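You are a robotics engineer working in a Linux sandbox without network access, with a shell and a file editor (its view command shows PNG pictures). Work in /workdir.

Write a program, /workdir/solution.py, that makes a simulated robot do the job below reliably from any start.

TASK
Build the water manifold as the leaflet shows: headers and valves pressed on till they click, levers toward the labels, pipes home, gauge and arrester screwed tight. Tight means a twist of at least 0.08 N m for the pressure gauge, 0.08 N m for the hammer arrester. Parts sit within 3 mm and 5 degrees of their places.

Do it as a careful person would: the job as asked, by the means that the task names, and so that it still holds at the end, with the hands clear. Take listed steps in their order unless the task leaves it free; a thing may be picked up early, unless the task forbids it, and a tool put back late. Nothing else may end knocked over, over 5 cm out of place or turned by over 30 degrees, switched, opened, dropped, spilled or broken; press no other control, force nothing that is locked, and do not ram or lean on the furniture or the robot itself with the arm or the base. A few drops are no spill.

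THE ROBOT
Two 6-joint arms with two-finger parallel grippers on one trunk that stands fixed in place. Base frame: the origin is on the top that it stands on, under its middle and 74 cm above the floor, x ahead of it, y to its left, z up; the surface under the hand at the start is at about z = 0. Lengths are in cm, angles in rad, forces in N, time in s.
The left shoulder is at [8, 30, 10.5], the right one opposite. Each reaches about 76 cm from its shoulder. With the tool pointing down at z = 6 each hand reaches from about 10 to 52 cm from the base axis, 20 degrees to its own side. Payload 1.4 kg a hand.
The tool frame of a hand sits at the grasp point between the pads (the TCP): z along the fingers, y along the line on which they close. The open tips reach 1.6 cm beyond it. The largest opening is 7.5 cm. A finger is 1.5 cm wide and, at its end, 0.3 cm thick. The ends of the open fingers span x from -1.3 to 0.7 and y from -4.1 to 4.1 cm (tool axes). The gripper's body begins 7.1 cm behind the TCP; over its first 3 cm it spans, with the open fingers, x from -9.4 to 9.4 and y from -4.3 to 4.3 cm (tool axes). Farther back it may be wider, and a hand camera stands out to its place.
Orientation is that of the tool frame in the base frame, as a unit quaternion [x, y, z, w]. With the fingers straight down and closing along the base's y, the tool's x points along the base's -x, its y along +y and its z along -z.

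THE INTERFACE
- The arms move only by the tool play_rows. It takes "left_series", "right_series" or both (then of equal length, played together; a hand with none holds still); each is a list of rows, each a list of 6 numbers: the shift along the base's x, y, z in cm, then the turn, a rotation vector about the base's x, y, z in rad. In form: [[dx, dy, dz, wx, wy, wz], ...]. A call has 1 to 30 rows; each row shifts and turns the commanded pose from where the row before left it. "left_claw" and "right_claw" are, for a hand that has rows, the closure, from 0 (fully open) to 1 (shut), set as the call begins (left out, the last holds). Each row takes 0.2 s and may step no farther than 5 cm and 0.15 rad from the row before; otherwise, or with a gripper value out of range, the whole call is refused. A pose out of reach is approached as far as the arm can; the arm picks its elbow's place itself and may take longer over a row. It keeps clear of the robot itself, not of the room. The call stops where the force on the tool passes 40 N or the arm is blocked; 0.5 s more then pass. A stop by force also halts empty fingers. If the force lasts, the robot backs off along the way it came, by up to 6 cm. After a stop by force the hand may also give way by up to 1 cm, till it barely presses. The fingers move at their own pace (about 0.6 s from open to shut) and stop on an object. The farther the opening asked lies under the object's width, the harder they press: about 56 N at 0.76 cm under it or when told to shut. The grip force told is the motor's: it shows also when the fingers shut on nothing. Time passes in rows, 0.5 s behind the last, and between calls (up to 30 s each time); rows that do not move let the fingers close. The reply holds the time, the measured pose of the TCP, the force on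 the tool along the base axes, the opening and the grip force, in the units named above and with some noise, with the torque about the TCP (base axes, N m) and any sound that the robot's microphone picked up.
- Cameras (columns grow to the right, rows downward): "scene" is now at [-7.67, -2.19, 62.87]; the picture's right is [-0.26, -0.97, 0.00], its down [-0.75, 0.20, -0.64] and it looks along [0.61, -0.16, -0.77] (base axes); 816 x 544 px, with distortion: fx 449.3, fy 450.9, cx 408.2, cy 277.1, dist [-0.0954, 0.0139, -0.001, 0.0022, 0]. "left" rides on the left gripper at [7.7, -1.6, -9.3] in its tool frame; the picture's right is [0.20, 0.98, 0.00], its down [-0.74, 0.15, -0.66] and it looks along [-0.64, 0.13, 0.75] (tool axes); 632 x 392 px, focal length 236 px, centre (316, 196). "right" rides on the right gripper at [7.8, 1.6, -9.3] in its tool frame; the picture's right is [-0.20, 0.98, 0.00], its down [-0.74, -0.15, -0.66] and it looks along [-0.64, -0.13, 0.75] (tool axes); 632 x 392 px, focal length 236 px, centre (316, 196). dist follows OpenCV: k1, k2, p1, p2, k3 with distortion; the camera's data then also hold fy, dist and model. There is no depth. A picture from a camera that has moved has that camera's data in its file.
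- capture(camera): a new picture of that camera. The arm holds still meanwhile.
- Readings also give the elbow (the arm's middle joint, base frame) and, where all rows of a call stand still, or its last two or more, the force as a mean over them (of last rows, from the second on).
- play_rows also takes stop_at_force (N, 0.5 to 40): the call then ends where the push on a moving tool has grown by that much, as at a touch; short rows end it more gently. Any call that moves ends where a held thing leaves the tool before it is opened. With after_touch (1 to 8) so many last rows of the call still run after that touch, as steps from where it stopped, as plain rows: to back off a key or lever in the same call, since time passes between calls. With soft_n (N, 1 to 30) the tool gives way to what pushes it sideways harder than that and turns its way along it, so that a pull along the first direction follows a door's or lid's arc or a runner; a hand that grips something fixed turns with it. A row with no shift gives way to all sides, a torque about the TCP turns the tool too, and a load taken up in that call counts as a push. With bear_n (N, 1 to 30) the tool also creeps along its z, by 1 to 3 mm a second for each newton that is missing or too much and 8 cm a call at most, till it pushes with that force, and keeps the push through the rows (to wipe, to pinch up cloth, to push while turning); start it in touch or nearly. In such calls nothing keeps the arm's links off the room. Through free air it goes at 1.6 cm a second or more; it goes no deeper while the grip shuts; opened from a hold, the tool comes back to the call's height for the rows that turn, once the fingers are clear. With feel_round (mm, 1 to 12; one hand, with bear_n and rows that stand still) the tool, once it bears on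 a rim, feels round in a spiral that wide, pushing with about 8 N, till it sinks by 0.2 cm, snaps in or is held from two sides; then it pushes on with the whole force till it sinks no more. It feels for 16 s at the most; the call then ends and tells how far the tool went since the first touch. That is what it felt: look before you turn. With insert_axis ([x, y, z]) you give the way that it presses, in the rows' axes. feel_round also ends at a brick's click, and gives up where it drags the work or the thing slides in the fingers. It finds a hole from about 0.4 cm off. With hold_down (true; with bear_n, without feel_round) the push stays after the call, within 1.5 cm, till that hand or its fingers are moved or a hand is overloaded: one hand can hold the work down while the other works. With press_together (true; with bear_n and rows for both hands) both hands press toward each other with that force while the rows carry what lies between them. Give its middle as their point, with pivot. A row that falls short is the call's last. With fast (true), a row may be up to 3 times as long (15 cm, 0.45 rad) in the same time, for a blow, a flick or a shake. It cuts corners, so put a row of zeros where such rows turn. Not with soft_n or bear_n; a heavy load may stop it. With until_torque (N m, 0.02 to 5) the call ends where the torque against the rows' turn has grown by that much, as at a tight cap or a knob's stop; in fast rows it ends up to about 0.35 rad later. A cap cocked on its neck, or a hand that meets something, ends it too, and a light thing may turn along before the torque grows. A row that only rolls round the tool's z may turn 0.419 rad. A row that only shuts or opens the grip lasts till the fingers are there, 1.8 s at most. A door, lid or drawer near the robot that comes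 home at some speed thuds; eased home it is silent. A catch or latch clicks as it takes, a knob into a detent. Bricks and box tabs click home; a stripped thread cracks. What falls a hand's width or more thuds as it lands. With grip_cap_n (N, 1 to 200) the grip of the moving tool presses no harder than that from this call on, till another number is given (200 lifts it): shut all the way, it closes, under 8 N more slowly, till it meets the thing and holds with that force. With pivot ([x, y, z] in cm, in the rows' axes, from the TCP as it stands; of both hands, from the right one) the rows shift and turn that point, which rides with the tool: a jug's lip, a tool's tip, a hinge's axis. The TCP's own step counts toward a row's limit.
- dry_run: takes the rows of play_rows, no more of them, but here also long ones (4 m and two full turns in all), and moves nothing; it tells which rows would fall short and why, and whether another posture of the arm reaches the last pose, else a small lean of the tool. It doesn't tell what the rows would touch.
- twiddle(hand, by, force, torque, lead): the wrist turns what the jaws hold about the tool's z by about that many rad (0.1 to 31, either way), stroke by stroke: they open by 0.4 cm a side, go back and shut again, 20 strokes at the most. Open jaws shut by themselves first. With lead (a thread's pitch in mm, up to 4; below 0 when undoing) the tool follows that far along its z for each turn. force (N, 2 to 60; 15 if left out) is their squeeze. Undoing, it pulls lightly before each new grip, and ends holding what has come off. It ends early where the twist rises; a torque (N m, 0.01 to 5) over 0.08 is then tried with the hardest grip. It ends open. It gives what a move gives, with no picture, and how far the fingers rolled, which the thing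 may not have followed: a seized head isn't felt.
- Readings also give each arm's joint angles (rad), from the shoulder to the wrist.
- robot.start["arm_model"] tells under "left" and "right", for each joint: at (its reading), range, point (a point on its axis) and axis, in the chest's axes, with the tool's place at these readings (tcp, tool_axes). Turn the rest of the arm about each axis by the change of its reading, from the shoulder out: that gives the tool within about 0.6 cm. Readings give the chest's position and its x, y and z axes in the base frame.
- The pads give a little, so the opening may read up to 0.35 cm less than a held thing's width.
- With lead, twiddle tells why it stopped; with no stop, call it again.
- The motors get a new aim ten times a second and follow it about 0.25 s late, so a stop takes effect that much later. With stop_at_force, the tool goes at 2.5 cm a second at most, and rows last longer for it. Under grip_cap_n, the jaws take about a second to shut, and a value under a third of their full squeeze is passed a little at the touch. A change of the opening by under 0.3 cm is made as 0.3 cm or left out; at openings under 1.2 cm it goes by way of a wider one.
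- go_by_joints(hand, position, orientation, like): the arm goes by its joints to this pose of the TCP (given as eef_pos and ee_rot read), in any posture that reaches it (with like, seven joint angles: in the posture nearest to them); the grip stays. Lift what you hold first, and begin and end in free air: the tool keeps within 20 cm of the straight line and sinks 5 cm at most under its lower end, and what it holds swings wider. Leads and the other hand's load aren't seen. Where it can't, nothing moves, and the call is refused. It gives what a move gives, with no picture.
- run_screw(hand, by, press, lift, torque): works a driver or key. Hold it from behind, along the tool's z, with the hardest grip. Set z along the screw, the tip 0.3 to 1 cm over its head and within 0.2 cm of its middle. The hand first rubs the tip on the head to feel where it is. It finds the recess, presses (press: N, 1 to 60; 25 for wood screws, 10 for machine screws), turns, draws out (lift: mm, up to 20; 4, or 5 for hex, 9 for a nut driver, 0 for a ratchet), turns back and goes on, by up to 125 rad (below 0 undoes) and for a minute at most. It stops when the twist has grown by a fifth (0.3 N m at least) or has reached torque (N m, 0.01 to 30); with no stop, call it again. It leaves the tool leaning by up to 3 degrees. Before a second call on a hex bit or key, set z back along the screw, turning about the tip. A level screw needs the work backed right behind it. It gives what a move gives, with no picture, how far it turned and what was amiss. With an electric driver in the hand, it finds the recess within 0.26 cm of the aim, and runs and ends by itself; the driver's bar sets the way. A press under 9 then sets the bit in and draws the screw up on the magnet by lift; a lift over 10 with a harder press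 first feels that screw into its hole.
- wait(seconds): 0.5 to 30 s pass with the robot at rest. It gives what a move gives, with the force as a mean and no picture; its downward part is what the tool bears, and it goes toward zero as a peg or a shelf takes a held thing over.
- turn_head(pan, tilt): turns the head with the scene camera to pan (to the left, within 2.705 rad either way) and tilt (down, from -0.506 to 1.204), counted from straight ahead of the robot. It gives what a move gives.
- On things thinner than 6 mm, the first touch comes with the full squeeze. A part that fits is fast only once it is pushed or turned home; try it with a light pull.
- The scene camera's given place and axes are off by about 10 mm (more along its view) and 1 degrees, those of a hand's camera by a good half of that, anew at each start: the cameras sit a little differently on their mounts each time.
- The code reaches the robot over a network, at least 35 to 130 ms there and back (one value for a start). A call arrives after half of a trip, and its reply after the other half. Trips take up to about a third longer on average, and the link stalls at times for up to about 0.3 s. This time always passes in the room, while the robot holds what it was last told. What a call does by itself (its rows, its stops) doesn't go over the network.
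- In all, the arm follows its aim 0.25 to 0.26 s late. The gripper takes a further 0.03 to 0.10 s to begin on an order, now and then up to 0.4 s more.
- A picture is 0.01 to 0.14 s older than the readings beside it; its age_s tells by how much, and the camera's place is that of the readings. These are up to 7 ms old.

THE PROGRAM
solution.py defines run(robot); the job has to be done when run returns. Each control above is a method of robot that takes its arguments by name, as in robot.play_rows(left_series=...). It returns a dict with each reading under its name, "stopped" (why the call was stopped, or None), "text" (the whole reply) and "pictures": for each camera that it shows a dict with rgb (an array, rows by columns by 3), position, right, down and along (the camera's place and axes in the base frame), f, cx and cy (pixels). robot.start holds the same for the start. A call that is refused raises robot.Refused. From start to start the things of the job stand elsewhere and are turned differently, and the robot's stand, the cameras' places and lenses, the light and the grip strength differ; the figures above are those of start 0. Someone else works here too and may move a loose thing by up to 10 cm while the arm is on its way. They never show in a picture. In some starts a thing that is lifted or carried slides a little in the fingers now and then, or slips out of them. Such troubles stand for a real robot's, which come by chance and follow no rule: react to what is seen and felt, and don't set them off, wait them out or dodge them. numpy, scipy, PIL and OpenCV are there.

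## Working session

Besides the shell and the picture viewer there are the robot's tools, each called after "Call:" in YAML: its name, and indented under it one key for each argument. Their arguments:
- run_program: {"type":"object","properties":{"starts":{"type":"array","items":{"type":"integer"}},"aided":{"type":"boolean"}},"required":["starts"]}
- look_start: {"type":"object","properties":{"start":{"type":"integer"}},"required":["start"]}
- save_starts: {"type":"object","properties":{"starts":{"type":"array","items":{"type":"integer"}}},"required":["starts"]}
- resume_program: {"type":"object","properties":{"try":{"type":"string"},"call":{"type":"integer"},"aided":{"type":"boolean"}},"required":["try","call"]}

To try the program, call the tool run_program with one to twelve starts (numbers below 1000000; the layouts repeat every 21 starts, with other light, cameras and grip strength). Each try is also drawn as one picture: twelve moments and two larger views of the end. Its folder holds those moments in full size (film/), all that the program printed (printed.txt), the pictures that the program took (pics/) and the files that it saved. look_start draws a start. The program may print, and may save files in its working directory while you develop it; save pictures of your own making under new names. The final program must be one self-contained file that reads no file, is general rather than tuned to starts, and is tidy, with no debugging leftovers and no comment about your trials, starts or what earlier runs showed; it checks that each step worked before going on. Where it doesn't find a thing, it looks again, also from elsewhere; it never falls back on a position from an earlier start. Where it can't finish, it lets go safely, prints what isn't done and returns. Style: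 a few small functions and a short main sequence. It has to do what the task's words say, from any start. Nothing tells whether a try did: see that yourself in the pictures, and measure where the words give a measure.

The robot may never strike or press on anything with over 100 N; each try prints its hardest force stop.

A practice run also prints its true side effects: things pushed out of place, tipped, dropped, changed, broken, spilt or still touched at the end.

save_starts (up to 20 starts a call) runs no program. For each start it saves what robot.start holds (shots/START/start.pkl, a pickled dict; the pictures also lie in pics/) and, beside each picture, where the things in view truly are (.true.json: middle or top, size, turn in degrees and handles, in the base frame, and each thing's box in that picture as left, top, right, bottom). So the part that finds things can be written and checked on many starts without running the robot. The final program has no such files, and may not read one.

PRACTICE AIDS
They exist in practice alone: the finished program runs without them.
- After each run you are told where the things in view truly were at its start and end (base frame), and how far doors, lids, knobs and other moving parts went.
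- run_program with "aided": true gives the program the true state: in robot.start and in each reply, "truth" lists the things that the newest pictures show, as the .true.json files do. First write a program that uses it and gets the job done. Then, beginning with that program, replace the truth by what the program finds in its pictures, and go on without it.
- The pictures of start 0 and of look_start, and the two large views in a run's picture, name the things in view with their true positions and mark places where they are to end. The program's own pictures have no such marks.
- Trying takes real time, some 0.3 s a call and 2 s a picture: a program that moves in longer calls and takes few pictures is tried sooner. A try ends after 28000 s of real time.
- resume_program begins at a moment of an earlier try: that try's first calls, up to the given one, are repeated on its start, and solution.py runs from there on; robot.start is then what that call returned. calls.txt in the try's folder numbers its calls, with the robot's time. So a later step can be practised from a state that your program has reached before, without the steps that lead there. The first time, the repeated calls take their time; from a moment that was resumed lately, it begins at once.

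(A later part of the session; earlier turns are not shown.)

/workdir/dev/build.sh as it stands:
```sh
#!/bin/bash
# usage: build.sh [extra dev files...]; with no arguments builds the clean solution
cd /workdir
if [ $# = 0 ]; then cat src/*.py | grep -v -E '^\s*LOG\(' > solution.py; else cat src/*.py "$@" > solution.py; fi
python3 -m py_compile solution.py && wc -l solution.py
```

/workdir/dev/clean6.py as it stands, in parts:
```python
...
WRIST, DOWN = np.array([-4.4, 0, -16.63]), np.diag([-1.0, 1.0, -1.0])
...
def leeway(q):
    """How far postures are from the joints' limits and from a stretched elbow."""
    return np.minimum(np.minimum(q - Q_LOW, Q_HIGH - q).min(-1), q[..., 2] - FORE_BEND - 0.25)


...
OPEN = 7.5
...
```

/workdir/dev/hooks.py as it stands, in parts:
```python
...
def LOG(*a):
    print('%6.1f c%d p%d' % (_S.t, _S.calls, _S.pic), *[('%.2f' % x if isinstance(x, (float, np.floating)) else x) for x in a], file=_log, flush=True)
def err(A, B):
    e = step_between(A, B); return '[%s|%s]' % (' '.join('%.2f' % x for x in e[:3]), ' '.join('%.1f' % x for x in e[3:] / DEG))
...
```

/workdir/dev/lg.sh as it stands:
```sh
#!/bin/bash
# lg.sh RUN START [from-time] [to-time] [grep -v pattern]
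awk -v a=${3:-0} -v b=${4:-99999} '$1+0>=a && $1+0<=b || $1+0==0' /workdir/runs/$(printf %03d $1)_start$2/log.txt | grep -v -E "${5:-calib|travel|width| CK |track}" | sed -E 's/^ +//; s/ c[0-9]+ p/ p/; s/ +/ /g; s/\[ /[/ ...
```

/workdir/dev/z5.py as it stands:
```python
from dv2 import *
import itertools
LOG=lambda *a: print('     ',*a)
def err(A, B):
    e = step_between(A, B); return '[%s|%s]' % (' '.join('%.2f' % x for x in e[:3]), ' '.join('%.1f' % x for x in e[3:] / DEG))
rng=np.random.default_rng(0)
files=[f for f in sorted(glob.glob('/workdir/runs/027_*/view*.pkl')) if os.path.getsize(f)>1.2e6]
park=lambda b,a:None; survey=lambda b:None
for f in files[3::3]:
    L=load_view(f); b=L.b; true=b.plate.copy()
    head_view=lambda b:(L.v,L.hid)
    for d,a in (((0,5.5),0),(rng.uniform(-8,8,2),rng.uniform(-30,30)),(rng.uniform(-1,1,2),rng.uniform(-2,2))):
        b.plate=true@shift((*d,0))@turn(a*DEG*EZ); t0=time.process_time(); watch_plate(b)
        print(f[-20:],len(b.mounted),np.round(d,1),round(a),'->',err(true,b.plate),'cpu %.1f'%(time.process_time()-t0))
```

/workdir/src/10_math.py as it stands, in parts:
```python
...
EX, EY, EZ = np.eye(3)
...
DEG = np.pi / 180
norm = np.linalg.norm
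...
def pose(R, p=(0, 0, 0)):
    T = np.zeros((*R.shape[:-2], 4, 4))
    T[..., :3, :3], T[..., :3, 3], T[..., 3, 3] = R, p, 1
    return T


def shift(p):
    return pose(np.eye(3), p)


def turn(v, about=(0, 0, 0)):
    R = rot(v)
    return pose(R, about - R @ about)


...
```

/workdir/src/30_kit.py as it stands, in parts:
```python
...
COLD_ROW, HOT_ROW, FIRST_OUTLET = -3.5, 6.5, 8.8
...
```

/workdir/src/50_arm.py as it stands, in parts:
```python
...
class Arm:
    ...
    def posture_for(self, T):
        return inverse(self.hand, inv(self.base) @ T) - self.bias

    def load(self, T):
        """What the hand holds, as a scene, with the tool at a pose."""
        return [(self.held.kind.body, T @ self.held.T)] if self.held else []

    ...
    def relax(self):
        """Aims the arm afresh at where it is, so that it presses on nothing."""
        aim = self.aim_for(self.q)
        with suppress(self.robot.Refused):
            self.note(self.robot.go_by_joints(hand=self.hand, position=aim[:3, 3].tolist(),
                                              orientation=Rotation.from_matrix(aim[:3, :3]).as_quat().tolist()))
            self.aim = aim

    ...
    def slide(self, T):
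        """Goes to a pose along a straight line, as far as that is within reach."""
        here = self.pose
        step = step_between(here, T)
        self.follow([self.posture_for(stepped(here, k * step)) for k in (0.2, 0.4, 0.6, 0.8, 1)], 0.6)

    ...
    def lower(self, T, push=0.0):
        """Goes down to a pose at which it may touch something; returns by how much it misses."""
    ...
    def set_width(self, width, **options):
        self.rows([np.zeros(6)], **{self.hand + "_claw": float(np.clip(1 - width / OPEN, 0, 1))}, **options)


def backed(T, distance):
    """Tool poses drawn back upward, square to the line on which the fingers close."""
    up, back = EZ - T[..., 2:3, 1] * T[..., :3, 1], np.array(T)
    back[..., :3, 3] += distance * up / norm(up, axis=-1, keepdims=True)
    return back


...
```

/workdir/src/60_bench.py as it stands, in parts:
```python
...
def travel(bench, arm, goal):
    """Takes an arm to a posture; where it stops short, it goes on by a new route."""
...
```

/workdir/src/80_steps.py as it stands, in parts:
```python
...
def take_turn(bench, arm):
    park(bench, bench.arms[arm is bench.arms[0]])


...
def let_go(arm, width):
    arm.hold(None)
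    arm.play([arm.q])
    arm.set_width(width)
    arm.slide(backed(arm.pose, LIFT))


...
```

```bash
cd /workdir/dev; sed -i 's/^park=lambda b,a:None; survey=lambda b:None/import dv2; dv2.park=lambda b,a:None; dv2.survey=lambda b:None; dv2.LOG=LOG; dv2.err=err/; s/    head_view=lambda b/    dv2.head_view=lambda b/' z5.py; python3 z5.py 2>&1 | grep -v "has been moved" | paste - - - | sed -E 's/ +/ /g; s/([0-9]\.[0-9]{2})[0-9]+/\1/g' | cut -c1-230
```

```text
 watch 0.41 787 [0.00 0.03 -0.00|0.0 -0.0 0.1]	 WATCH 0.87 1009 [-0.14 -5.49 -0.00|-0.0 -0.0 0.0]	_start31/view264.pkl 15 [0. 5.5] 0 -> [-0.01 0.01 0.00|-0.0 -0.0 0.0] cpu 31.3
 watch 0.09 757 [0.22 0.13 -0.00|-0.0 0.0 -0.5]	 WATCH 0.87 1008 [-2.11 3.74 -0.00|-0.0 -0.0 27.5]	_start31/view264.pkl 15 [ 2.2 -3.7] -28 -> [-0.01 0.01 0.00|-0.0 -0.0 -0.0] cpu 32.4
 watch 0.87 719 [0.95 -0.65 0.00|0.0 0.0 -1.6]	 WATCH 0.87 1009 [0.94 -0.64 0.00|-0.0 -0.0 -1.7]	_start31/view264.pkl 15 [-1. 0.6] 2 -> [-0.01 0.01 0.00|-0.0 -0.0 -0.0] cpu 0.8
 watch 0.41 494 [0.00 0.01 -0.00|-0.0 0.0 0.1]	 WATCH 0.92 491 [-0.04 -5.50 -0.00|0.0 -0.0 0.0]	_start43/view002.pkl 0 [0. 5.5] 0 -> [-0.00 0.00 0.00|-0.0 -0.0 0.0] cpu 8.5
 watch 0.44 493 [-1.69 0.61 -0.00|0.0 0.0 -2.5]	 WATCH 0.92 491 [-1.74 -3.66 -0.00|0.0 -0.0 -2.6]	_start43/view002.pkl 0 [1.7 3.7] 3 -> [0.00 0.00 0.00|-0.0 -0.0 0.0] cpu 8.6
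 watch 0.92 491 [-0.87 -0.62 -0.00|-0.0 -0.0 2.0]	 WATCH 0.92 491 [-0.87 -0.62 -0.00|-0.0 -0.0 2.0]	_start43/view002.pkl 0 [0.9 0.6] -2 -> [0.00 0.00 0.00|-0.0 -0.0 -0.0] cpu 0.1
 watch 0.44 396 [0.01 0.00 -0.00|-0.0 0.0 0.1]	 WATCH 0.94 424 [0.00 -5.50 0.00|-0.0 0.0 -0.1]	_start44/view005.pkl 0 [0. 5.5] 0 -> [0.00 -0.00 0.00|-0.0 0.0 -0.1] cpu 7.6
 watch 0.03 373 [-0.15 -0.84 0.00|0.0 0.0 0.4]	 WATCH 0.94 424 [-5.72 7.46 0.00|-0.0 0.0 -13.8]	_start44/view005.pkl 0 [ 5.7 -7.5] 14 -> [0.00 -0.00 0.00|-0.0 0.0 -0.1] cpu 6.7
 watch 0.93 424 [0.65 -0.73 0.00|-0.0 0.0 -0.2]	 WATCH 0.93 424 [0.65 -0.73 0.00|-0.0 0.0 -0.2]	_start44/view005.pkl 0 [-0.6 0.7] 0 -> [-0.00 0.00 0.00|-0.0 0.0 0.0] cpu 0.1
 watch 0.36 705 [-0.00 0.03 -0.00|0.0 0.0 0.2]	 WATCH 0.91 790 [0.00 -5.51 0.00|-0.0 0.0 -0.1]	_start46/view095.pkl 5 [0. 5.5] 0 -> [-0.00 -0.01 0.00|-0.0 0.0 -0.1] cpu 17.4
 watch 0.08 704 [-0.03 0.25 -0.00|0.0 0.0 -3.4]	 WATCH 0.90 797 [3.20 1.23 0.00|-0.0 0.0 28.2]	_start46/view095.pkl 5 [-3.2 -1.2] -28 -> [-0.00 -0.01 0.00|-0.0 0.0 -0.1] cpu 16.2
 watch 0.89 703 [0.75 -0.34 0.00|0.0 -0.0 -0.6]	 WATCH 0.90 790 [0.75 -0.35 0.00|0.0 -0.0 -0.6]	_start46/view095.pkl 5 [-0.8 0.3] 1 -> [-0.00 -0.01 0.00|0.0 -0.0 -0.0] cpu 0.3
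 watch 0.41 500 [0.01 0.00 -0.00|0.0 0.0 0.1]	 WATCH 0.95 496 [0.03 -5.50 -0.00|-0.0 0.0 -0.0]	_start47/view002.pkl 0 [0. 5.5] 0 -> [0.00 -0.00 0.00|-0.0 0.0 -0.0] cpu 8.6
 watch 0.04 475 [-0.43 0.66 -0.00|0.0 0.0 -0.6]	 WATCH 0.95 495 [-1.86 1.85 -0.00|-0.0 -0.0 -29.9]	_start47/view002.pkl 0 [ 1.8 -1.9] 30 -> [-0.00 0.00 0.00|-0.0 0.0 -0.0] cpu 7.4
 watch 0.94 495 [-0.96 -0.38 -0.00|0.0 -0.0 -0.6]	 WATCH 0.94 495 [-0.96 -0.38 -0.00|0.0 -0.0 -0.6]	_start47/view002.pkl 0 [1. 0.4] 1 -> [0.00 0.00 0.00|0.0 -0.0 0.0] cpu 0.1
 watch 0.45 402 [0.01 -0.01 -0.00|0.0 0.0 0.0]	 WATCH 0.90 432 [-0.04 -5.50 0.00|0.0 -0.0 0.0]	_start48/view005.pkl 0 [0. 5.5] 0 -> [-0.00 0.00 0.00|-0.0 -0.0 0.0] cpu 6.8
 watch 0.06 416 [-0.27 0.17 -0.00|0.0 0.0 1.2]	 WATCH 0.90 432 [-3.00 1.80 0.00|0.0 -0.0 21.9]	_start48/view005.pkl 0 [ 3. -1.8] -22 -> [-0.00 0.00 0.00|-0.0 -0.0 0.0] cpu 6.8
 watch 0.90 432 [-0.44 -0.05 -0.00|0.0 0.0 0.8]	 WATCH 0.90 432 [-0.44 -0.05 -0.00|0.0 0.0 0.8]	_start48/view005.pkl 0 [0.4 0.1] -1 -> [0.00 0.00 0.00|0.0 0.0 -0.0] cpu 0.1
 watch 0.40 741 [0.01 0.03 -0.00|0.0 0.0 0.1]	 WATCH 0.88 825 [-0.04 -5.50 0.00|0.0 0.0 0.0]	_start48/view192.pkl 9 [0. 5.5] 0 -> [0.00 -0.00 0.00|0.0 0.0 0.0] cpu 21.1
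 watch 0.07 735 [0.54 -0.26 0.00|0.0 0.0 0.5]	 WATCH 0.88 825 [0.18 -6.24 0.00|0.0 0.0 -26.1]	_start48/view192.pkl 9 [-0.2 6.2] 26 -> [0.00 -0.00 0.00|0.0 0.0 -0.0] cpu 19.3
 watch 0.87 747 [0.28 -0.14 0.00|0.0 -0.0 0.7]	_start48/view192.pkl 9 [-0.3 0.1] -1 -> [-0.28 0.15 0.00|-0.0 0.0 -0.7] cpu 0.2	 watch 0.42 437 [0.02 -1.20 -0.00|0.0 0.0 0.0]
 WATCH 0.90 434 [0.04 -5.50 0.00|-0.0 0.0 -0.1]	_start51/view002.pkl 0 [0. 5.5] 0 -> [-0.00 -0.00 0.00|-0.0 0.0 -0.1] cpu 6.8	 watch 0.48 432 [-1.51 1.05 -0.00|-0.0 0.0 6.4]
 WATCH 0.90 434 [-1.53 2.58 0.00|-0.0 0.0 6.4]	_start51/view002.pkl 0 [ 1.5 -2.6] -7 -> [-0.00 0.00 0.00|-0.0 0.0 -0.1] cpu 6.8	 watch 0.90 434 [-0.78 0.54 -0.00|0.0 0.0 -0.5]
 WATCH 0.90 434 [-0.78 0.54 -0.00|0.0 0.0 -0.5]	_start51/view002.pkl 0 [ 0.8 -0.5] 0 -> [0.00 -0.00 0.00|-0.0 0.0 0.0] cpu 0.1	 watch 0.36 649 [0.01 0.02 -0.00|0.0 0.0 0.1]
 WATCH 0.87 721 [0.03 -5.50 0.00|0.0 -0.0 -0.0]	_start51/view140.pkl 5 [0. 5.5] 0 -> [-0.01 -0.00 0.00|0.0 -0.0 -0.0] cpu 14.1	 watch 0.05 655 [0.33 -0.12 -0.00|-0.0 -0.0 1.1]
 WATCH 0.87 721 [6.69 -5.28 0.00|0.0 -0.0 -17.2]	_start51/view140.pkl 5 [-6.7 5.3] 17 -> [-0.01 -0.00 0.00|0.0 -0.0 -0.0] cpu 15.5	 watch 0.87 641 [0.53 -0.74 0.00|-0.0 -0.0 1.8]
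 WATCH 0.87 721 [0.52 -0.75 0.00|0.0 -0.0 1.7]	_start51/view140.pkl 5 [-0.5 0.8] -2 -> [-0.01 -0.00 0.00|0.0 -0.0 -0.0] cpu 0.3	 watch 0.41 529 [0.01 0.00 -0.00|0.0 0.0 0.1]
 WATCH 0.94 522 [0.11 -5.50 0.00|-0.0 -0.0 -0.0]	_start54/view002.pkl 0 [0. 5.5] 0 -> [-0.00 0.00 0.00|0.0 -0.0 -0.0] cpu 8.8	 watch 0.36 518 [2.43 -0.05 0.00|-0.0 0.0 1.6]
 WATCH 0.94 522 [2.51 5.65 0.00|0.0 -0.0 3.0]	_start54/view002.pkl 0 [-2.6 -5.6] -3 -> [-0.00 0.00 0.00|0.0 -0.0 -0.0] cpu 7.9	 watch 0.94 521 [-0.60 0.53 -0.00|0.0 -0.0 1.8]
 WATCH 0.94 521 [-0.60 0.53 -0.00|0.0 -0.0 1.8]	_start54/view002.pkl 0 [ 0.6 -0.5] -2 -> [0.00 -0.00 0.00|0.0 -0.0 -0.0] cpu 0.1	 watch 0.44 411 [0.01 0.01 -0.00|-0.0 0.0 0.1]
 WATCH 0.88 442 [0.01 -5.50 -0.00|-0.0 -0.0 -0.1]	_start58/view005.pkl 0 [0. 5.5] 0 -> [-0.00 -0.00 0.00|0.0 -0.0 -0.1] cpu 6.7	 watch 0.05 439 [-0.05 -0.40 -0.00|-0.0 0.0 0.2]
 WATCH 0.88 442 [1.52 4.83 -0.00|-0.0 -0.0 24.5]	_start58/view005.pkl 0 [-1.5 -4.8] -25 -> [0.00 0.00 0.00|0.0 -0.0 -0.1] cpu 6.4	 watch 0.87 442 [-0.16 0.40 -0.00|0.0 -0.0 -0.7]
_start58/view005.pkl 0 [ 0.2 -0.4] 1 -> [0.16 -0.40 0.00|-0.0 -0.0 0.7] cpu 0.0		
```

```bash
cd /workdir/dev; ls ../shots | tr '\n' ' '; python3 - <<'E'
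import pickle
for s in (0,1,2,3,4,5):
    try: d=pickle.load(open(f'/workdir/shots/{s}/start.pkl','rb')); print(s,d['left_eef_pos'],d['right_eef_pos'])
    except Exception as e: print(s,e)
E
head -3 ../runs/027_start43/calls.txt | cut -c1-200; head -5 ../runs/027_start43/log.txt | cut -c1-200; cat sb.sh
```

```text
0 1 10 11 12 13 14 15 16 17 18 19 2 20 21 22 23 24 25 26 27 28 29 3 30 31 32 33 34 35 36 37 38 39 4 5 6 7 8 9 0 [39.85, 29.28, 11.54] [17.97, -52.58, 12.2]
1 [40.01, 29.3, 11.62] [17.25, -53.2, 12.2]
2 [39.91, 29.28, 11.62] [18.8, -62.92, 11.66]
3 [40.01, 29.32, 11.56] [16.44, -53.45, 12.2]
4 [40.04, 29.29, 11.62] [18.75, -62.86, 11.65]
5 [39.93, 29.22, 11.64] [17.12, -53.14, 12.22]
1 0.8 s go_by_joints
2 1.6 s go_by_joints
3 1.7 s capture
   1.6 c4 p2    track 17 m 0.92 n 491 [0.13 -0.42 -0.10|-0.4 -0.1 0.0] cpu 0.05
   1.6 c4 p2 update cpu 4.83 cold wate [37.2 13.8  3.8] 0.77; hot water [37.2 20.8  3.8] 0.76; pressure  [24.4 28.4  3.2] 0.65; blue leve [ 15.3 -19.1   1.1] 0.64; red lever [ 34.7 -42.2   2. ] 0.75; 
   1.6 c5 p3 mount left 0.77 [-0.48 -0.24 0.40|-0.1 0.1 0.1]
   1.6 c6 p4 mount right 0.77 [-1.53 -0.29 0.81|-0.2 -0.1 0.1]
  10.7 c7 p4  travel left [26.14 42.16 14.32] miss [-0.13 -0.27 0.08|-0.7 0.4 0.1] cpu 0.07
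#!/bin/bash
# sb.sh RUN [starts]: setbacks and finished parts, compactly
r=$(printf %03d $1); shift
for d in ${@:-$(ls -d /workdir/runs/${r}_start* | sed 's/.*start//' | sort -n)}; do echo -n "== $d: "
grep -E "SETBACK|DONE|DROPPED|Error|TIMEOUT" /workdir/runs/${r}_start$d/log.txt | python3 -c "
import sys,re
o=[];last=None
for l in sys.stdin:
    w=l.split()
    if 'DONE' in l: k='+'+w[4][0]+w[5][0]; s=k
    else: k=re.sub(r'\bthe |lever |plastic |hammer |pressure |water ','',' '.join(w[4:] if 'SETBACK' in l else w[3:]))[:48]; s='[%.0f %s]'%(float(w[0]),k) if w[0][0].isdigit() else l.strip()
    if k==last and k[0]!='+': o[-1]+='*'
    else: o.append(s)
    last=k
print(' '.join(o))"; done
```

```bash
cd /workdir/dev; python3 - <<'E'
import pickle
d=pickle.load(open('/workdir/shots/35/start.pkl','rb')); print(d['left_eef_pos'],d['right_eef_pos'])
open('push.py','w').write('''
_advance2 = advance
def advance(b, step):
    mine = norm(np.subtract(b.robot.start['right_eef_pos'], %r)) + norm(np.subtract(b.robot.start['left_eef_pos'], %r)) < 0.06
    if mine and len(b.mounted) == 3 and not b.slack and not getattr(_S, 'pushed', 0) and not any(a.held for a in b.arms):
        _S.pushed = 1; A = b.arms[0]; take_turn(b, A); A.set_width(OPEN)
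        T = b.plate @ shift((COLD_ROW, FIRST_OUTLET + 4.2, 2.2)) @ turn(90 * DEG * EZ) @ pose(DOWN)
        if leeway(A.posture_for(T)) < leeway(A.posture_for(T @ turn(np.pi * EZ))): T = T @ turn(np.pi * EZ)
        travel(b, A, A.posture_for(backed(T, 6))); A.lower(T); A.set_width(0)
        try: A.slide(shift((-3.5, 5, 0)) @ turn(14 * DEG * EZ, T[:3, 3]) @ T)
        except Setback as e: LOG('push', e)
        A.relax(); LOG('PUSHED', err(T, A.pose)); let_go(A, OPEN); A.slide(backed(A.pose, 6))
    _advance2(b, step)
''' % (d['right_eef_pos'], d['left_eef_pos']))
E
./build.sh dev/hooks.py dev/push.py
```

```text
[39.78, 29.28, 11.47] [18.06, -52.72, 12.2]
2189 solution.py
```

Call:
run_program:
  starts: [35,79,85,43]
  aided: true

```text
start 35: the program ran to its end; ended at 3285 s after 1636 calls; force stops 0; side effects: none; picture: runs/030_start35/film.png
truly, at the start (base frame, cm): blue plastic pipe middle [40.8, -35.0, 5.4], turned -90.0 degrees; blue plastic pipe middle [40.8, -41.0, 5.4], turned -90.0 degrees; blue plastic pipe middle [40.8, -47.0, 5.4], turned -90.0 degrees; white plastic pipe middle [47.8, -35.0, 5.4], turned -90.0 degrees; red plastic pipe middle [47.8, -41.0, 5.4], turned -90.0 degrees; red plastic pipe middle [47.8, -47.0, 5.4], turned -90.0 degrees; cold water header middle [36.1, 13.5, 3.7], turned 0.0 degrees; pressure gauge middle [21.5, 30.9, 3.2], turned -73.0 degrees; blue lever valve middle [16.6, -51.2, 1.6], turned 107.0 degrees; blue lever valve middle [16.7, -13.5, 1.6], turned 100.0 degrees; blue lever valve middle [23.0, -52.6, 2.0], turned -24.0 degrees; blue lever valve middle [50.4, -25.1, 2.0], turned 75.0 degrees; hot water header middle [31.7, 29.3, 2.4], turned -64.0 degrees; hammer arrester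 middle [44.8, 26.0, 2.1], turned 109.0 degrees; red lever valve middle [47.1, -52.2, 2.0], turned -72.0 degrees; red lever valve middle [31.4, -51.2, 2.0], turned 105.0 degrees
truly, at the end (base frame, cm): blue plastic pipe middle [32.7, -12.2, 14.3], turned 1.0 degrees; blue plastic pipe middle [32.8, -6.7, 14.3], turned -102.0 degrees; blue plastic pipe middle [32.7, -1.2, 14.3], turned -70.0 degrees; white plastic pipe middle [32.7, -17.7, 14.3], turned -119.0 degrees; red plastic pipe middle [42.7, -1.2, 14.3], turned 1.0 degrees; red plastic pipe middle [42.7, -6.7, 14.3], turned -101.0 degrees; cold water header middle [32.8, -9.5, 4.6], turned -90.0 degrees; pressure gauge middle [32.8, -24.0, 7.4], turned -33.0 degrees; blue lever valve middle [32.2, -17.7, 8.6], turned -89.0 degrees; blue lever valve middle [32.2, -6.7, 8.6], turned -89.0 degrees; blue lever valve middle [32.2, -12.2, 8.6], turned -89.0 degrees; blue lever valve middle [32.2, -1.2, 8.6], turned -89.0 degrees; hot water header middle [42.8, -4.0, 4.6], turned -90.0 degrees; hammer arrester middle [42.8, -13.0, 9.8], turned -171.0 degrees; red lever valve middle [42.2, -1.2, 8.6], turned -91.0 degrees; red lever valve middle [42.2, -6.7, 8.6], turned -89.0 degrees
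Trying again: stopped in row 27 (right hand): the held thing left the tool; the commanded pose is now the measured one
Trying again: stopped in row 6 (right hand): the held thing left the tool; the commanded pose is now the measured one
Trying again: the blue lever valve isn't where it was
Trying again: stopped in row 5 (right hand): the held thing left the tool; the commanded pose is now the measured one
Trying again: there is no room for the right hand
The manifold is built.

start 79: the program ran to its end; ended at 3070 s after 1452 calls; force stops 0; side effects: none; picture: runs/030_start79/film.png
truly, at the start (base frame, cm): blue plastic pipe middle [40.8, -35.0, 5.4], turned -90.0 degrees; blue plastic pipe middle [40.8, -41.0, 5.4], turned -90.0 degrees; blue plastic pipe middle [40.8, -47.0, 5.4], turned -90.0 degrees; white plastic pipe middle [47.8, -35.0, 5.4], turned -90.0 degrees; red plastic pipe middle [47.8, -41.0, 5.4], turned -90.0 degrees; red plastic pipe middle [47.8, -47.0, 5.4], turned -90.0 degrees; cold water header middle [36.1, 13.5, 3.7], turned 0.0 degrees; pressure gauge middle [27.1, 31.9, 3.2], turned 62.0 degrees; blue lever valve middle [16.1, -30.5, 1.5], turned 141.0 degrees; blue lever valve middle [17.1, -18.4, 1.3], turned 164.0 degrees; blue lever valve middle [19.8, -56.8, 1.1], turned -74.0 degrees; blue lever valve middle [33.9, -30.6, 2.0], turned 57.0 degrees; hot water header middle [36.1, 20.5, 3.7], turned 0.0 degrees; hammer arrester middle [46.1, 30.4, 2.2], turned 13.0 degrees; red lever valve middle [34.0, -55.4, 1.4], turned -90.0 degrees; red lever valve middle [45.4, -56.8, 1.5], turned -53.0 degrees
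truly, at the end (base frame, cm): blue plastic pipe middle [32.8, -12.2, 14.3], turned -19.0 degrees; blue plastic pipe middle [32.8, -6.7, 14.3], turned -9.0 degrees; blue plastic pipe middle [32.8, -1.1, 14.3], turned -54.0 degrees; white plastic pipe middle [32.8, -17.7, 14.3], turned -27.0 degrees; red plastic pipe middle [42.8, -1.1, 14.3], turned -88.0 degrees; red plastic pipe middle [42.8, -6.6, 14.3], turned -122.0 degrees; cold water header middle [32.8, -9.4, 4.6], turned -90.0 degrees; pressure gauge middle [32.8, -23.9, 7.4], turned -84.0 degrees; blue lever valve middle [32.3, -6.6, 8.6], turned -91.0 degrees; blue lever valve middle [32.3, -1.1, 8.6], turned -91.0 degrees; blue lever valve middle [32.3, -17.7, 8.6], turned -89.0 degrees; blue lever valve middle [32.3, -12.1, 8.6], turned -90.0 degrees; hot water header middle [42.8, -3.9, 4.6], turned -90.0 degrees; hammer arrester middle [42.8, -12.9, 9.8], turned 162.0 degrees; red lever valve middle [42.3, -1.2, 8.6], turned -89.0 degrees; red lever valve middle [42.3, -6.6, 8.6], turned -90.0 degrees
Trying again: no clear way for the right arm
Trying again: no clear way for the right arm
Trying again: no clear way for the right arm
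Trying again: the right arm would get too near to the robot
Trying again: no clear way for the right arm
Trying again: no clear way for the right arm
Trying again: the blue lever valve isn't where it was
Trying again: the red plastic pipe didn't go in
The manifold is built.

start 85: the program ran to its end; ended at 3297 s after 1632 calls; force stops 0; side effects: none; picture: runs/030_start85/film.png
truly, at the start (base frame, cm): blue plastic pipe middle [40.8, -35.0, 5.4], turned -90.0 degrees; blue plastic pipe middle [40.8, -41.0, 5.4], turned -90.0 degrees; blue plastic pipe middle [40.8, -47.0, 5.4], turned -90.0 degrees; white plastic pipe middle [47.8, -35.0, 5.4], turned -90.0 degrees; red plastic pipe middle [47.8, -41.0, 5.4], turned -90.0 degrees; red plastic pipe middle [47.8, -47.0, 5.4], turned -90.0 degrees; cold water header middle [36.1, 13.5, 3.7], turned 0.0 degrees; pressure gauge middle [23.2, 28.1, 3.2], turned 112.0 degrees; blue lever valve middle [14.5, -53.8, 1.1], turned -149.0 degrees; blue lever valve middle [14.4, -19.5, 1.1], turned -106.0 degrees; blue lever valve middle [24.8, -50.6, 2.0], turned 62.0 degrees; blue lever valve middle [47.4, -30.9, 2.0], turned -87.0 degrees; hot water header middle [36.1, 20.5, 3.7], turned 0.0 degrees; hammer arrester middle [47.3, 31.3, 2.2], turned -50.0 degrees; red lever valve middle [33.8, -42.4, 2.0], turned 133.0 degrees; red lever valve middle [47.1, -57.5, 1.3], turned -42.0 degrees
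truly, at the end (base frame, cm): blue plastic pipe middle [32.7, -12.2, 14.3], turned -90.0 degrees; blue plastic pipe middle [32.7, -1.2, 14.3], turned -43.0 degrees; blue plastic pipe middle [32.7, -6.7, 14.3], turned -84.0 degrees; white plastic pipe middle [32.7, -17.6, 14.3], turned -83.0 degrees; red plastic pipe middle [42.8, -1.1, 14.3], turned 6.0 degrees; red plastic pipe middle [42.8, -6.7, 14.3], turned -81.0 degrees; cold water header middle [32.8, -9.4, 4.6], turned -90.0 degrees; pressure gauge middle [32.7, -23.9, 7.4], turned 131.0 degrees; blue lever valve middle [32.2, -1.2, 8.6], turned -90.0 degrees; blue lever valve middle [32.2, -17.6, 8.6], turned -89.0 degrees; blue lever valve middle [32.2, -12.2, 8.6], turned -89.0 degrees; blue lever valve middle [32.2, -6.7, 8.6], turned -89.0 degrees; hot water header middle [42.8, -4.0, 4.6], turned -90.0 degrees; hammer arrester middle [42.8, -13.0, 9.8], turned -149.0 degrees; red lever valve middle [42.2, -6.7, 8.6], turned -88.0 degrees; red lever valve middle [42.2, -1.2, 8.6], turned -88.0 degrees
Trying again: the hot water header can't be lined up
Trying again: the red lever valve isn't where it was
Trying again: stopped in row 7 (right hand): the held thing left the tool; the commanded pose is now the measured one
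Trying again: there is no room for the right hand
Trying again: the right arm would get too near to the robot
Trying again: the right arm would get too near to the robot
Trying again: the left arm would get too near to the robot
Trying again: no clear way for the left arm
Trying again: no clear way for the left arm
Trying again: the left arm would get too near to the robot
Trying again: the left arm would get too near to the robot
Trying again: stopped in row 6 (right hand): the held thing left the tool; the commanded pose is now the measured one
The manifold is built.

start 43: the program ran to its end; ended at 3209 s after 1574 calls; force stops 0; side effects: none; picture: runs/030_start43/film.png
truly, at the start (base frame, cm): blue plastic pipe middle [40.8, -35.0, 5.4], turned -90.0 degrees; blue plastic pipe middle [40.8, -41.0, 5.4], turned -90.0 degrees; blue plastic pipe middle [40.8, -47.0, 5.4], turned -90.0 degrees; white plastic pipe middle [47.8, -35.0, 5.4], turned -90.0 degrees; red plastic pipe middle [47.8, -41.0, 5.4], turned -90.0 degrees; red plastic pipe middle [47.8, -47.0, 5.4], turned -90.0 degrees; cold water header middle [36.1, 13.5, 3.7], turned 0.0 degrees; pressure gauge middle [23.2, 28.1, 3.2], turned 112.0 degrees; blue lever valve middle [14.5, -53.8, 1.1], turned -149.0 degrees; blue lever valve middle [14.4, -19.5, 1.1], turned -106.0 degrees; blue lever valve middle [24.8, -50.6, 2.0], turned 62.0 degrees; blue lever valve middle [47.4, -30.9, 2.0], turned -87.0 degrees; hot water header middle [36.1, 20.5, 3.7], turned 0.0 degrees; hammer arrester middle [47.3, 31.3, 2.2], turned -50.0 degrees; red lever valve middle [33.8, -42.4, 2.0], turned 133.0 degrees; red lever valve middle [47.1, -57.5, 1.3], turned -42.0 degrees
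truly, at the end (base frame, cm): blue plastic pipe middle [32.7, -6.7, 14.3], turned -94.0 degrees; blue plastic pipe middle [32.8, -1.2, 14.3], turned -30.0 degrees; blue plastic pipe middle [32.7, -12.2, 14.3], turned -34.0 degrees; white plastic pipe middle [32.8, -17.7, 14.3], turned -149.0 degrees; red plastic pipe middle [42.8, -6.7, 14.3], turned -60.0 degrees; red plastic pipe middle [42.8, -1.2, 14.3], turned -98.0 degrees; cold water header middle [32.8, -9.4, 4.6], turned -90.0 degrees; pressure gauge middle [32.8, -23.9, 7.4], turned 56.0 degrees; blue lever valve middle [32.3, -1.1, 8.6], turned -90.0 degrees; blue lever valve middle [32.2, -12.2, 8.6], turned -89.0 degrees; blue lever valve middle [32.2, -17.7, 8.6], turned -89.0 degrees; blue lever valve middle [32.3, -6.6, 8.6], turned -90.0 degrees; hot water header middle [42.8, -4.0, 4.6], turned -90.0 degrees; hammer arrester middle [42.8, -13.0, 9.8], turned 179.0 degrees; red lever valve middle [42.3, -6.7, 8.6], turned -89.0 degrees; red lever valve middle [42.2, -1.2, 8.6], turned -89.0 degrees
Trying again: the red lever valve isn't where it was
Trying again: the blue lever valve isn't where it was
Trying again: the right arm would get too near to the robot
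Trying again: the right arm would get too near to the robot
Trying again: the left arm would get too near to the robot
Trying again: the left arm would get too near to the robot
Trying again: the right hand doesn't get to its place
The manifold is built.
```

```bash
cd /workdir/dev; ./sb.sh 30; for s in 35 79 85 43; do d=../runs/030_start$s; echo "== $s: reach $(grep -c 'out of reach' $d/log.txt) leant $(grep -c 'leant on' $d/log.txt) balks $(grep -c BALKS $d/log.txt) watch $(grep -c ' watch [0-9]' $d/log.txt) WATCH $(grep -c WATCH $d/log.txt)"; grep -E "PUSHED|push |WATCH" $d/log.txt | cut -c1-150 | head -12; grep ' watch [0-9]' $d/log.txt | awk '{print $5}' | sort -n | head -8 | tr '\n' ' '; echo; done
```

```text
== 35: +hw +cw +ha +ha [990 stopped in row 27 (right hand): held thing left ] [991 DROPPED [31.04 -8.96 14.13]] [1119 stopped in row 6 (right hand): held thing left t] [1120 DROPPED [22.99 6.05 7.96]] +pg +pg +rl +rl [1874 blue valve isn't where it was] +bl +bl [2345 stopped in row 5 (right hand): held thing left t] [2346 DROPPED [ 23.67 -52.07 6.82]] [2390 DROPPED [ 16.58 -51.68 5.87]] [2482 there is no room for right hand] +bl +bl +rp +rp +bp +bp +bp +wp
== 43: +hw +cw +ha +ha +pg +pg [1130 red valve isn't where it was] +rl +rl [1566 blue valve isn't where it was] [1578 right arm would get too near to robot]* +bl +bl [2152 left arm would get too near to robot]* +bl +bl +rp [2757 right hand doesn't get to its place] +rp +bp +bp +bp +wp
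== 79: +hw +cw +ha +ha +pg +pg [999 no clear way for right arm]** [1071 right arm would get too near to robot] [1072 no clear way for right arm]* +rl +rl [1561 blue valve isn't where it was] +bl +bl +bl +bl [2613 red pipe didn't go in] +rp +rp +bp +bp +bp +wp
== 85: [218 hot header can't be lined up] +hw +cw +ha +ha +pg +pg [1203 red valve isn't where it was] [1245 stopped in row 7 (right hand): held thing left t] [1246 DROPPED [ 24. -23.03 10.41]] +rl +rl [1620 there is no room for right hand] [1633 right arm would get too near to robot]* +bl +bl [2322 left arm would get too near to robot] [2331 no clear way for left arm]* +bl [2598 left arm would get too near to robot]* [2656 stopped in row 6 (right hand): held thing left t] [2657 DROPPED [ 14.84 -19.54 5.19]] +bl +rp +rp +bp +bp +bp +wp
== 35: reach 0 leant 6 balks 9 watch 90 WATCH 0
 881.2 c455 p99 PUSHED [-0.23 0.35 -0.27|-10.4 -5.5 7.3]
0.26 0.76 0.79 0.80 0.82 0.83 0.84 0.84 
== 79: reach 0 leant 0 balks 10 watch 78 WATCH 1
1169.7 c527 p110   WATCH 0.90 735 [-0.01 0.06 0.00|0.0 -0.0 0.1]
0.14 0.62 0.73 0.77 0.78 0.81 0.82 0.85 
== 85: reach 2 leant 0 balks 27 watch 94 WATCH 1
1759.9 c860 p180   WATCH 0.89 911 [-0.05 0.05 0.00|0.0 -0.0 -0.1]
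0.19 0.25 0.64 0.76 0.77 0.78 0.83 0.84 
== 43: reach 0 leant 0 balks 18 watch 84 WATCH 1
1193.8 c580 p112   WATCH 0.89 786 [-0.05 0.04 -0.00|0.0 -0.0 -0.1]
0.48 0.62 0.78 0.79 0.79 0.81 0.83 0.84 
```

```bash
cd /workdir/dev; grep "leant on" ../runs/030_start35/log.txt | cut -c1-150; echo; W=170 ./lg.sh 30 79 985 1110 "calib| CK |track|settle|width|lineup|load|press|twist|idle|watch|est-true"; echo; W=170 ./lg.sh 30 85 2300 2345 "calib| CK |track|settle|width|lineup|load|press|twist|idle|watch|est-true"; echo;  W=170 ./lg.sh 30 85 2575 2660 "calib| CK |track|settle|width|lineup|load|press|twist|idle|watch|est-true"
```

```text
 209.9 c113 p32    say play_rows the left forearm leant on something, up to 16 N
 212.3 c114 p32    say play_rows the left forearm leant on something, up to 16 N
 214.7 c115 p32    say play_rows the left forearm leant on something, up to 16 N
 217.1 c116 p32    say play_rows the left forearm leant on something, up to 17 N
 217.8 c117 p32    say play_rows the left forearm leant on something, up to 11 N
 218.8 c118 p32    say play_rows the left forearm leant on something, up to 5 N

999.3 p94 PLAN red lever valve [33.78 -56.76 5.26] right steps 2 h[-0.5 -0.2 4.9] w5.4/4.0 tilt 28->62 to [23. 4. 1.] up1 cost 0.0
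999.3 p94 SETBACK no clear way for the right arm
1013.7 p96 PLAN red lever valve [33.9 -56.9 5.56] right steps 2 h[-0.5 -0.2 4.9] w5.4/4.0 tilt 29->62 to [23. 9. 1.] up1 cost 0.0
1013.7 p96 SETBACK no clear way for the right arm
1029.0 p98 PLAN red lever valve [34.03 -56.99 5.82] right steps 2 h[-0.5 -0.2 4.9] w5.4/4.0 tilt 29->62 to [23. -11. 1.] up1 cost 0.0
1029.0 p98 say dry_run right hand would fall short: row 27 (row 27: the arm would meet the robot's body; short by 0.4 cm and 0.0 rad; no clear posture reaches the last po
1029.0 p98 BALKS right 53 [32.04 -57.08 7.12] [21.52 -10.77 9.31]
1029.0 p98 say dry_run right hand would fall short: row 21 (row 21: the arm would meet the robot's body; short by 0.5 cm and 0.0 rad; no clear posture reaches the last po
1029.0 p98 BALKS right 62 [32.04 -57.08 7.12] [21.52 -10.77 9.31]
1029.0 p98 SETBACK no clear way for the right arm
1044.8 p100 PLAN red lever valve [34.09 -57.06 5.99] right steps 2 h[-0.5 -0.2 4.9] w5.4/4.0 tilt 29->62 to [23. -11. 1.] up1 cost 0.0
1044.8 p100 say dry_run right hand would fall short: row 28 (row 28: the arm would meet the robot's body; short by 0.4 cm and 0.0 rad; no clear posture reaches the last p
1044.8 p100 BALKS right 55 [32.08 -57.14 7.31] [21.69 -10.74 9.59]
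1044.8 p100 say dry_run right hand would fall short: row 27 (row 27: the arm would meet the robot's body; short by 0.3 cm and 0.0 rad; no clear posture reaches the last p
1044.8 p100 BALKS right 53 [32.08 -57.14 7.31] [21.5 -10.77 9.35]
1044.8 p100 say dry_run right hand would fall short: row 22 (row 22: the arm would meet the robot's body; short by 0.3 cm and 0.0 rad; no clear posture reaches the last p
1044.8 p100 BALKS right 65 [32.08 -57.14 7.31] [21.69 -10.74 9.59]
1044.8 p100 say dry_run right hand would fall short: row 21 (row 21: the arm would meet the robot's body; short by 0.4 cm and 0.0 rad; no clear posture reaches the last p
1044.8 p100 BALKS right 62 [32.08 -57.14 7.31] [21.5 -10.77 9.35]
1070.7 p100 travel right [22.1 -10.09 10.5 ] miss [0.39 0.37 0.21|-0.4 0.3 0.1]
1070.7 p101 say dry_run right hand would fall short: row 1, 2 (row 1: the arm would meet the robot's body; short by 3.1 cm and 0.017 rad; no clear posture reaches the las
1070.7 p101 BALKS right 3 [22.03 -10.01 10.45] [21.82 -11. 5.92]
1070.7 p101 SETBACK the right arm would get too near to the robot
1072.2 p103 PLAN red lever valve [23.36 -10.26 8.44] right steps 2 h[-0.5 -0.2 4.9] w5.4/4.0 tilt 62->62 to [23. 9. 1.] up1 cost 0.0
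1072.2 p103 SETBACK no clear way for the right arm
1091.7 p105 PLAN red lever valve [23.27 -10.37 8.32] right steps 2 h[-0.5 -0.2 4.9] w5.4/4.0 tilt 62->62 to [23. 4. 1.] up1 cost 0.0
1091.7 p105 SETBACK no clear way for the right arm
1109.8 p107 PLAN red lever valve [23.26 -10.44 8.18] right steps 3 h[-0.5 -0.2 4.9] w5.4/5.4 tilt 62->29 to [27. 10. 2.] up0 cost 0.0
1109.8 p107 say dry_run every row is in reach
1109.8 p107 say dry_run every row is in reach
1109.8 p107 say dry_run every row is in reach

2303.4 p230 travel right [4.39 -62.79 12.54] miss [-0.21 0.31 0.04|0.1 -0.1 -0.2]
2304.2 p230 say dry_run every row is in reach
2321.6 p230 travel left [13.1 -19.02 7.09] miss [-0.10 0.07 0.80|0.3 0.1 0.3]
2321.6 p231 pre 0.96 [0.43 -0.14 0.29] [-0.13 -0.45 0.51]
2321.6 p231 say dry_run left hand would fall short: row 1, 2 (row 1: the arm would meet the robot's body; short by 3.9 cm and 0.017 rad; no clear posture reaches the last
2321.6 p231 BALKS left 3 [12.98 -19.02 7.04] [13.84 -19.25 3.82]
2321.6 p231 SETBACK the left arm would get too near to the robot
2321.6 p232 PLAN blue lever valve [15.57 -19.47 1.48] left steps 2 h[-0.5 -0.2 4.9] w5.4/4.8 tilt 27->63 to [23. 5. 1.] up1 cost 1.5
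2331.0 p232 SETBACK no clear way for the left arm
2331.0 p233 say dry_run left hand would fall short: row 1 (row 1: the arm would meet the robot's body; short by 0.5 cm and 0.035 rad; another posture of the arm reaches t
2331.0 p233 BALKS left 51 [13.2 -18.91 7.09] [25.69 43.06 14.18]
2331.0 p233 SETBACK no clear way for the left arm
2331.0 p234 say dry_run every row is in reach
2331.0 p234 say dry_run left hand would fall short: row 1 (row 1: the arm would meet the robot's body; short by 0.5 cm and 0.035 rad; another posture of the arm reaches t
2331.0 p234 BALKS left 51 [13.2 -18.91 7.09] [25.69 43.06 14.18]

2578.3 p258 travel right [4.31 -62.79 12.77] miss [-0.29 0.31 0.26|-0.0 0.7 0.1]
2579.1 p258 say dry_run left hand would fall short: row 22, 23 (row 22: the arm would meet the robot's body; short by 1.1 cm and 0.0 rad; no clear posture reaches the las
2579.1 p258 BALKS left 45 [25.6 42.97 14.4 ] [12.54 -18.55 4.87]
2579.1 p258 say dry_run left hand would fall short: row 23, 24 (row 23: the arm would meet the robot's body; short by 1.3 cm and 0.0 rad; no clear posture reaches the las
2579.1 p258 BALKS left 47 [25.6 42.97 14.4 ] [12.6 -18.64 4.01]
2579.1 p258 say dry_run left hand would fall short: row 21 (row 21: the arm would meet the robot's body; short by 0.6 cm and 0.0 rad; another posture of the arm reaches t
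2579.1 p258 BALKS left 45 [25.6 42.97 14.4 ] [12.36 -19.05 7.02]
2579.1 p258 say dry_run left hand would fall short: row 24 (row 24: the arm would meet the robot's body; short by 0.5 cm and 0.0 rad; another posture of the arm reaches t
2579.1 p258 BALKS left 52 [25.6 42.97 14.4 ] [12.36 -19.05 7.02]
2579.1 p258 say dry_run left hand would fall short: row 23, 24, 25 (row 23: the arm would meet the robot's body; short by 0.3 cm and 0.0 rad; no clear posture reaches the
2579.1 p258 BALKS left 50 [25.6 42.97 14.4 ] [12.6 -19.39 4.89]
2579.1 p258 say dry_run left hand would fall short: row 28 (row 28: the arm would meet the robot's body; short by 2.0 cm and 0.035 rad; another posture of the arm reaches
2579.1 p258 BALKS left 59 [25.6 42.97 14.4 ] [12.36 -19.05 7.02]
2591.6 p258 say play_rows left hand out of reach, approached as far as the arm can: row 12 (row 12: the arm would meet the robot's body; short by 0.6 cm and 0.0 rad)
2593.9 p258 say dry_run left hand would fall short: row 1, 2, 3 (row 1: the arm would meet the robot's body; short by 1.2 cm and 0.017 rad; no clear posture reaches the l
2593.9 p258 BALKS left 4 [11.87 -17.13 7. ] [12.81 -19.46 4.94]
2593.9 p258 say dry_run left hand would fall short: row 5, 6 (row 5: the arm would meet the robot's body; short by 0.8 cm and 0.017 rad; no clear posture reaches the last
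2593.9 p258 BALKS left 6 [11.87 -17.13 7. ] [12.62 -19.39 4.88]
2593.9 p258 say dry_run left hand would fall short: row 6 (row 6: the arm would meet the robot's body; short by 0.7 cm and 0.0 rad; no clear posture reaches the last pose
2593.9 p258 BALKS left 8 [11.87 -17.13 7. ] [12.36 -19.05 7.02]
2593.9 p258 say dry_run left hand would fall short: row 9, 10 (row 9: the arm would meet the robot's body; short by 1.3 cm and 0.0 rad; no clear posture reaches the last 
2593.9 p258 BALKS left 10 [11.87 -17.13 7. ] [12.92 -19.43 4.94]
2593.9 p258 say dry_run left hand would fall short: row 1, 9, 10, 11, 12 (row 1: the arm would meet the robot's body; short by 0.4 cm and 0.017 rad; no clear posture reac
2593.9 p258 BALKS left 12 [11.87 -17.13 7. ] [12.54 -18.55 4.87]
2593.9 p258 say dry_run left hand would fall short: row 12, 13 (row 12: the arm would meet the robot's body; short by 1.7 cm and 0.017 rad; no clear posture reaches the l
2593.9 p258 BALKS left 13 [11.87 -17.13 7. ] [12.6 -18.64 4.01]
2593.9 p258 say dry_run left hand would fall short: row 10 (row 10: the arm would meet the robot's body; short by 1.4 cm and 0.0 rad; no clear posture reaches the last po
2593.9 p258 BALKS left 12 [11.87 -17.13 7. ] [12.36 -19.05 7.02]
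2593.9 p258 say dry_run left hand would fall short: row 1, 12 (row 1: the arm would meet the robot's body; short by 0.3 cm and 0.017 rad; no clear posture reaches the las
2593.9 p258 BALKS left 14 [11.87 -17.13 7. ] [12.36 -19.05 7.02]
2593.9 p258 say dry_run left hand would fall short: row 11, 12 (row 11: the arm would meet the robot's body; short by 1.1 cm and 0.0 rad; no clear posture reaches the las
2593.9 p258 BALKS left 13 [11.87 -17.13 7. ] [12.6 -19.39 4.89]
2596.0 p258 say play_rows left hand out of reach, approached as far as the arm can: row 1 (row 1: the arm would meet the robot's body; short by 1.1 cm and 0.017 rad)
2597.5 p258 travel left [11.82 -17.16 7.03] miss [-0.54 1.68 1.09|1.6 1.0 -0.8]
2597.5 p259 pre 0.84 [0.52 -0.14 0.14] [-0.25 -0.93 -0.4 ]
2597.5 p259 say dry_run left hand would fall short: row 1, 2, 3 (row 1: the arm would meet the robot's body; short by 5.4 cm and 0.035 rad; no clear posture reaches the l
2597.5 p259 BALKS left 3 [11.91 -17.21 7.13] [13.08 -19.03 3.55]
2597.5 p259 SETBACK the left arm would get too near to the robot
2597.5 p260 PLAN blue lever valve [15.65 -19.49 1.32] left steps 2 h[-0.5 -0.2 5.9] w5.4/5.4 tilt 29->63 to [23. 6. 1.] up1 cost 3.6
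2607.8 p260 say dry_run every row is in reach
2607.8 p260 say dry_run every row is in reach
2611.1 p260 travel left [13.27 -17.65 5.79] miss [0.08 0.20 -0.34|0.9 -0.4 0.5]
2611.1 p261 pre 0.88 [0.02 0.04 -0.2 ] [-0.4 -1.44 0.43]
2611.1 p261 say dry_run left hand would fall short: row 1, 2 (row 1: the arm would meet the robot's body; short by 2.1 cm and 0.035 rad; no clear posture reaches the last
2611.1 p261 BALKS left 3 [13.33 -17.68 5.79] [13.1 -18.71 3.26]
2611.1 p261 SETBACK the left arm would get too near to the robot
2611.1 p262 PLAN blue lever valve [15.67 -19.43 1.18] right steps 3 h[-0.5 -0.1 3.9] w5.4/5.0 tilt 9->9 to [23. -21. 2.] up0 cost 1.0
2611.1 p262 say dry_run every row is in reach
2611.1 p262 say dry_run every row is in reach
2631.8 p262 travel left [25.48 43.17 14.28] miss [-0.23 0.09 0.04|0.4 0.7 0.3]
2632.7 p262 say dry_run every row is in reach
2632.7 p262 say dry_run every row is in reach
2642.6 p262 travel right [14.92 -19.64 6.11] miss [-0.30 -0.06 0.15|0.2 0.2 0.2]
2642.6 p263 pre 0.83 [-0.32 0.22 -0.05] [0.21 0.77 0.18]
2642.6 p263 say dry_run every row is in reach
2655.4 p263 say play_rows stopped in row 6 (right hand): the held thing left the tool; the commanded pose is now the measured one
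2656.2 p263 SETBACK stopped in row 6 (right hand): the held thing left the tool; the commanded pose is now the measured one
2657.4 p264 DROPPED [14.84 -19.54 5.19]
```

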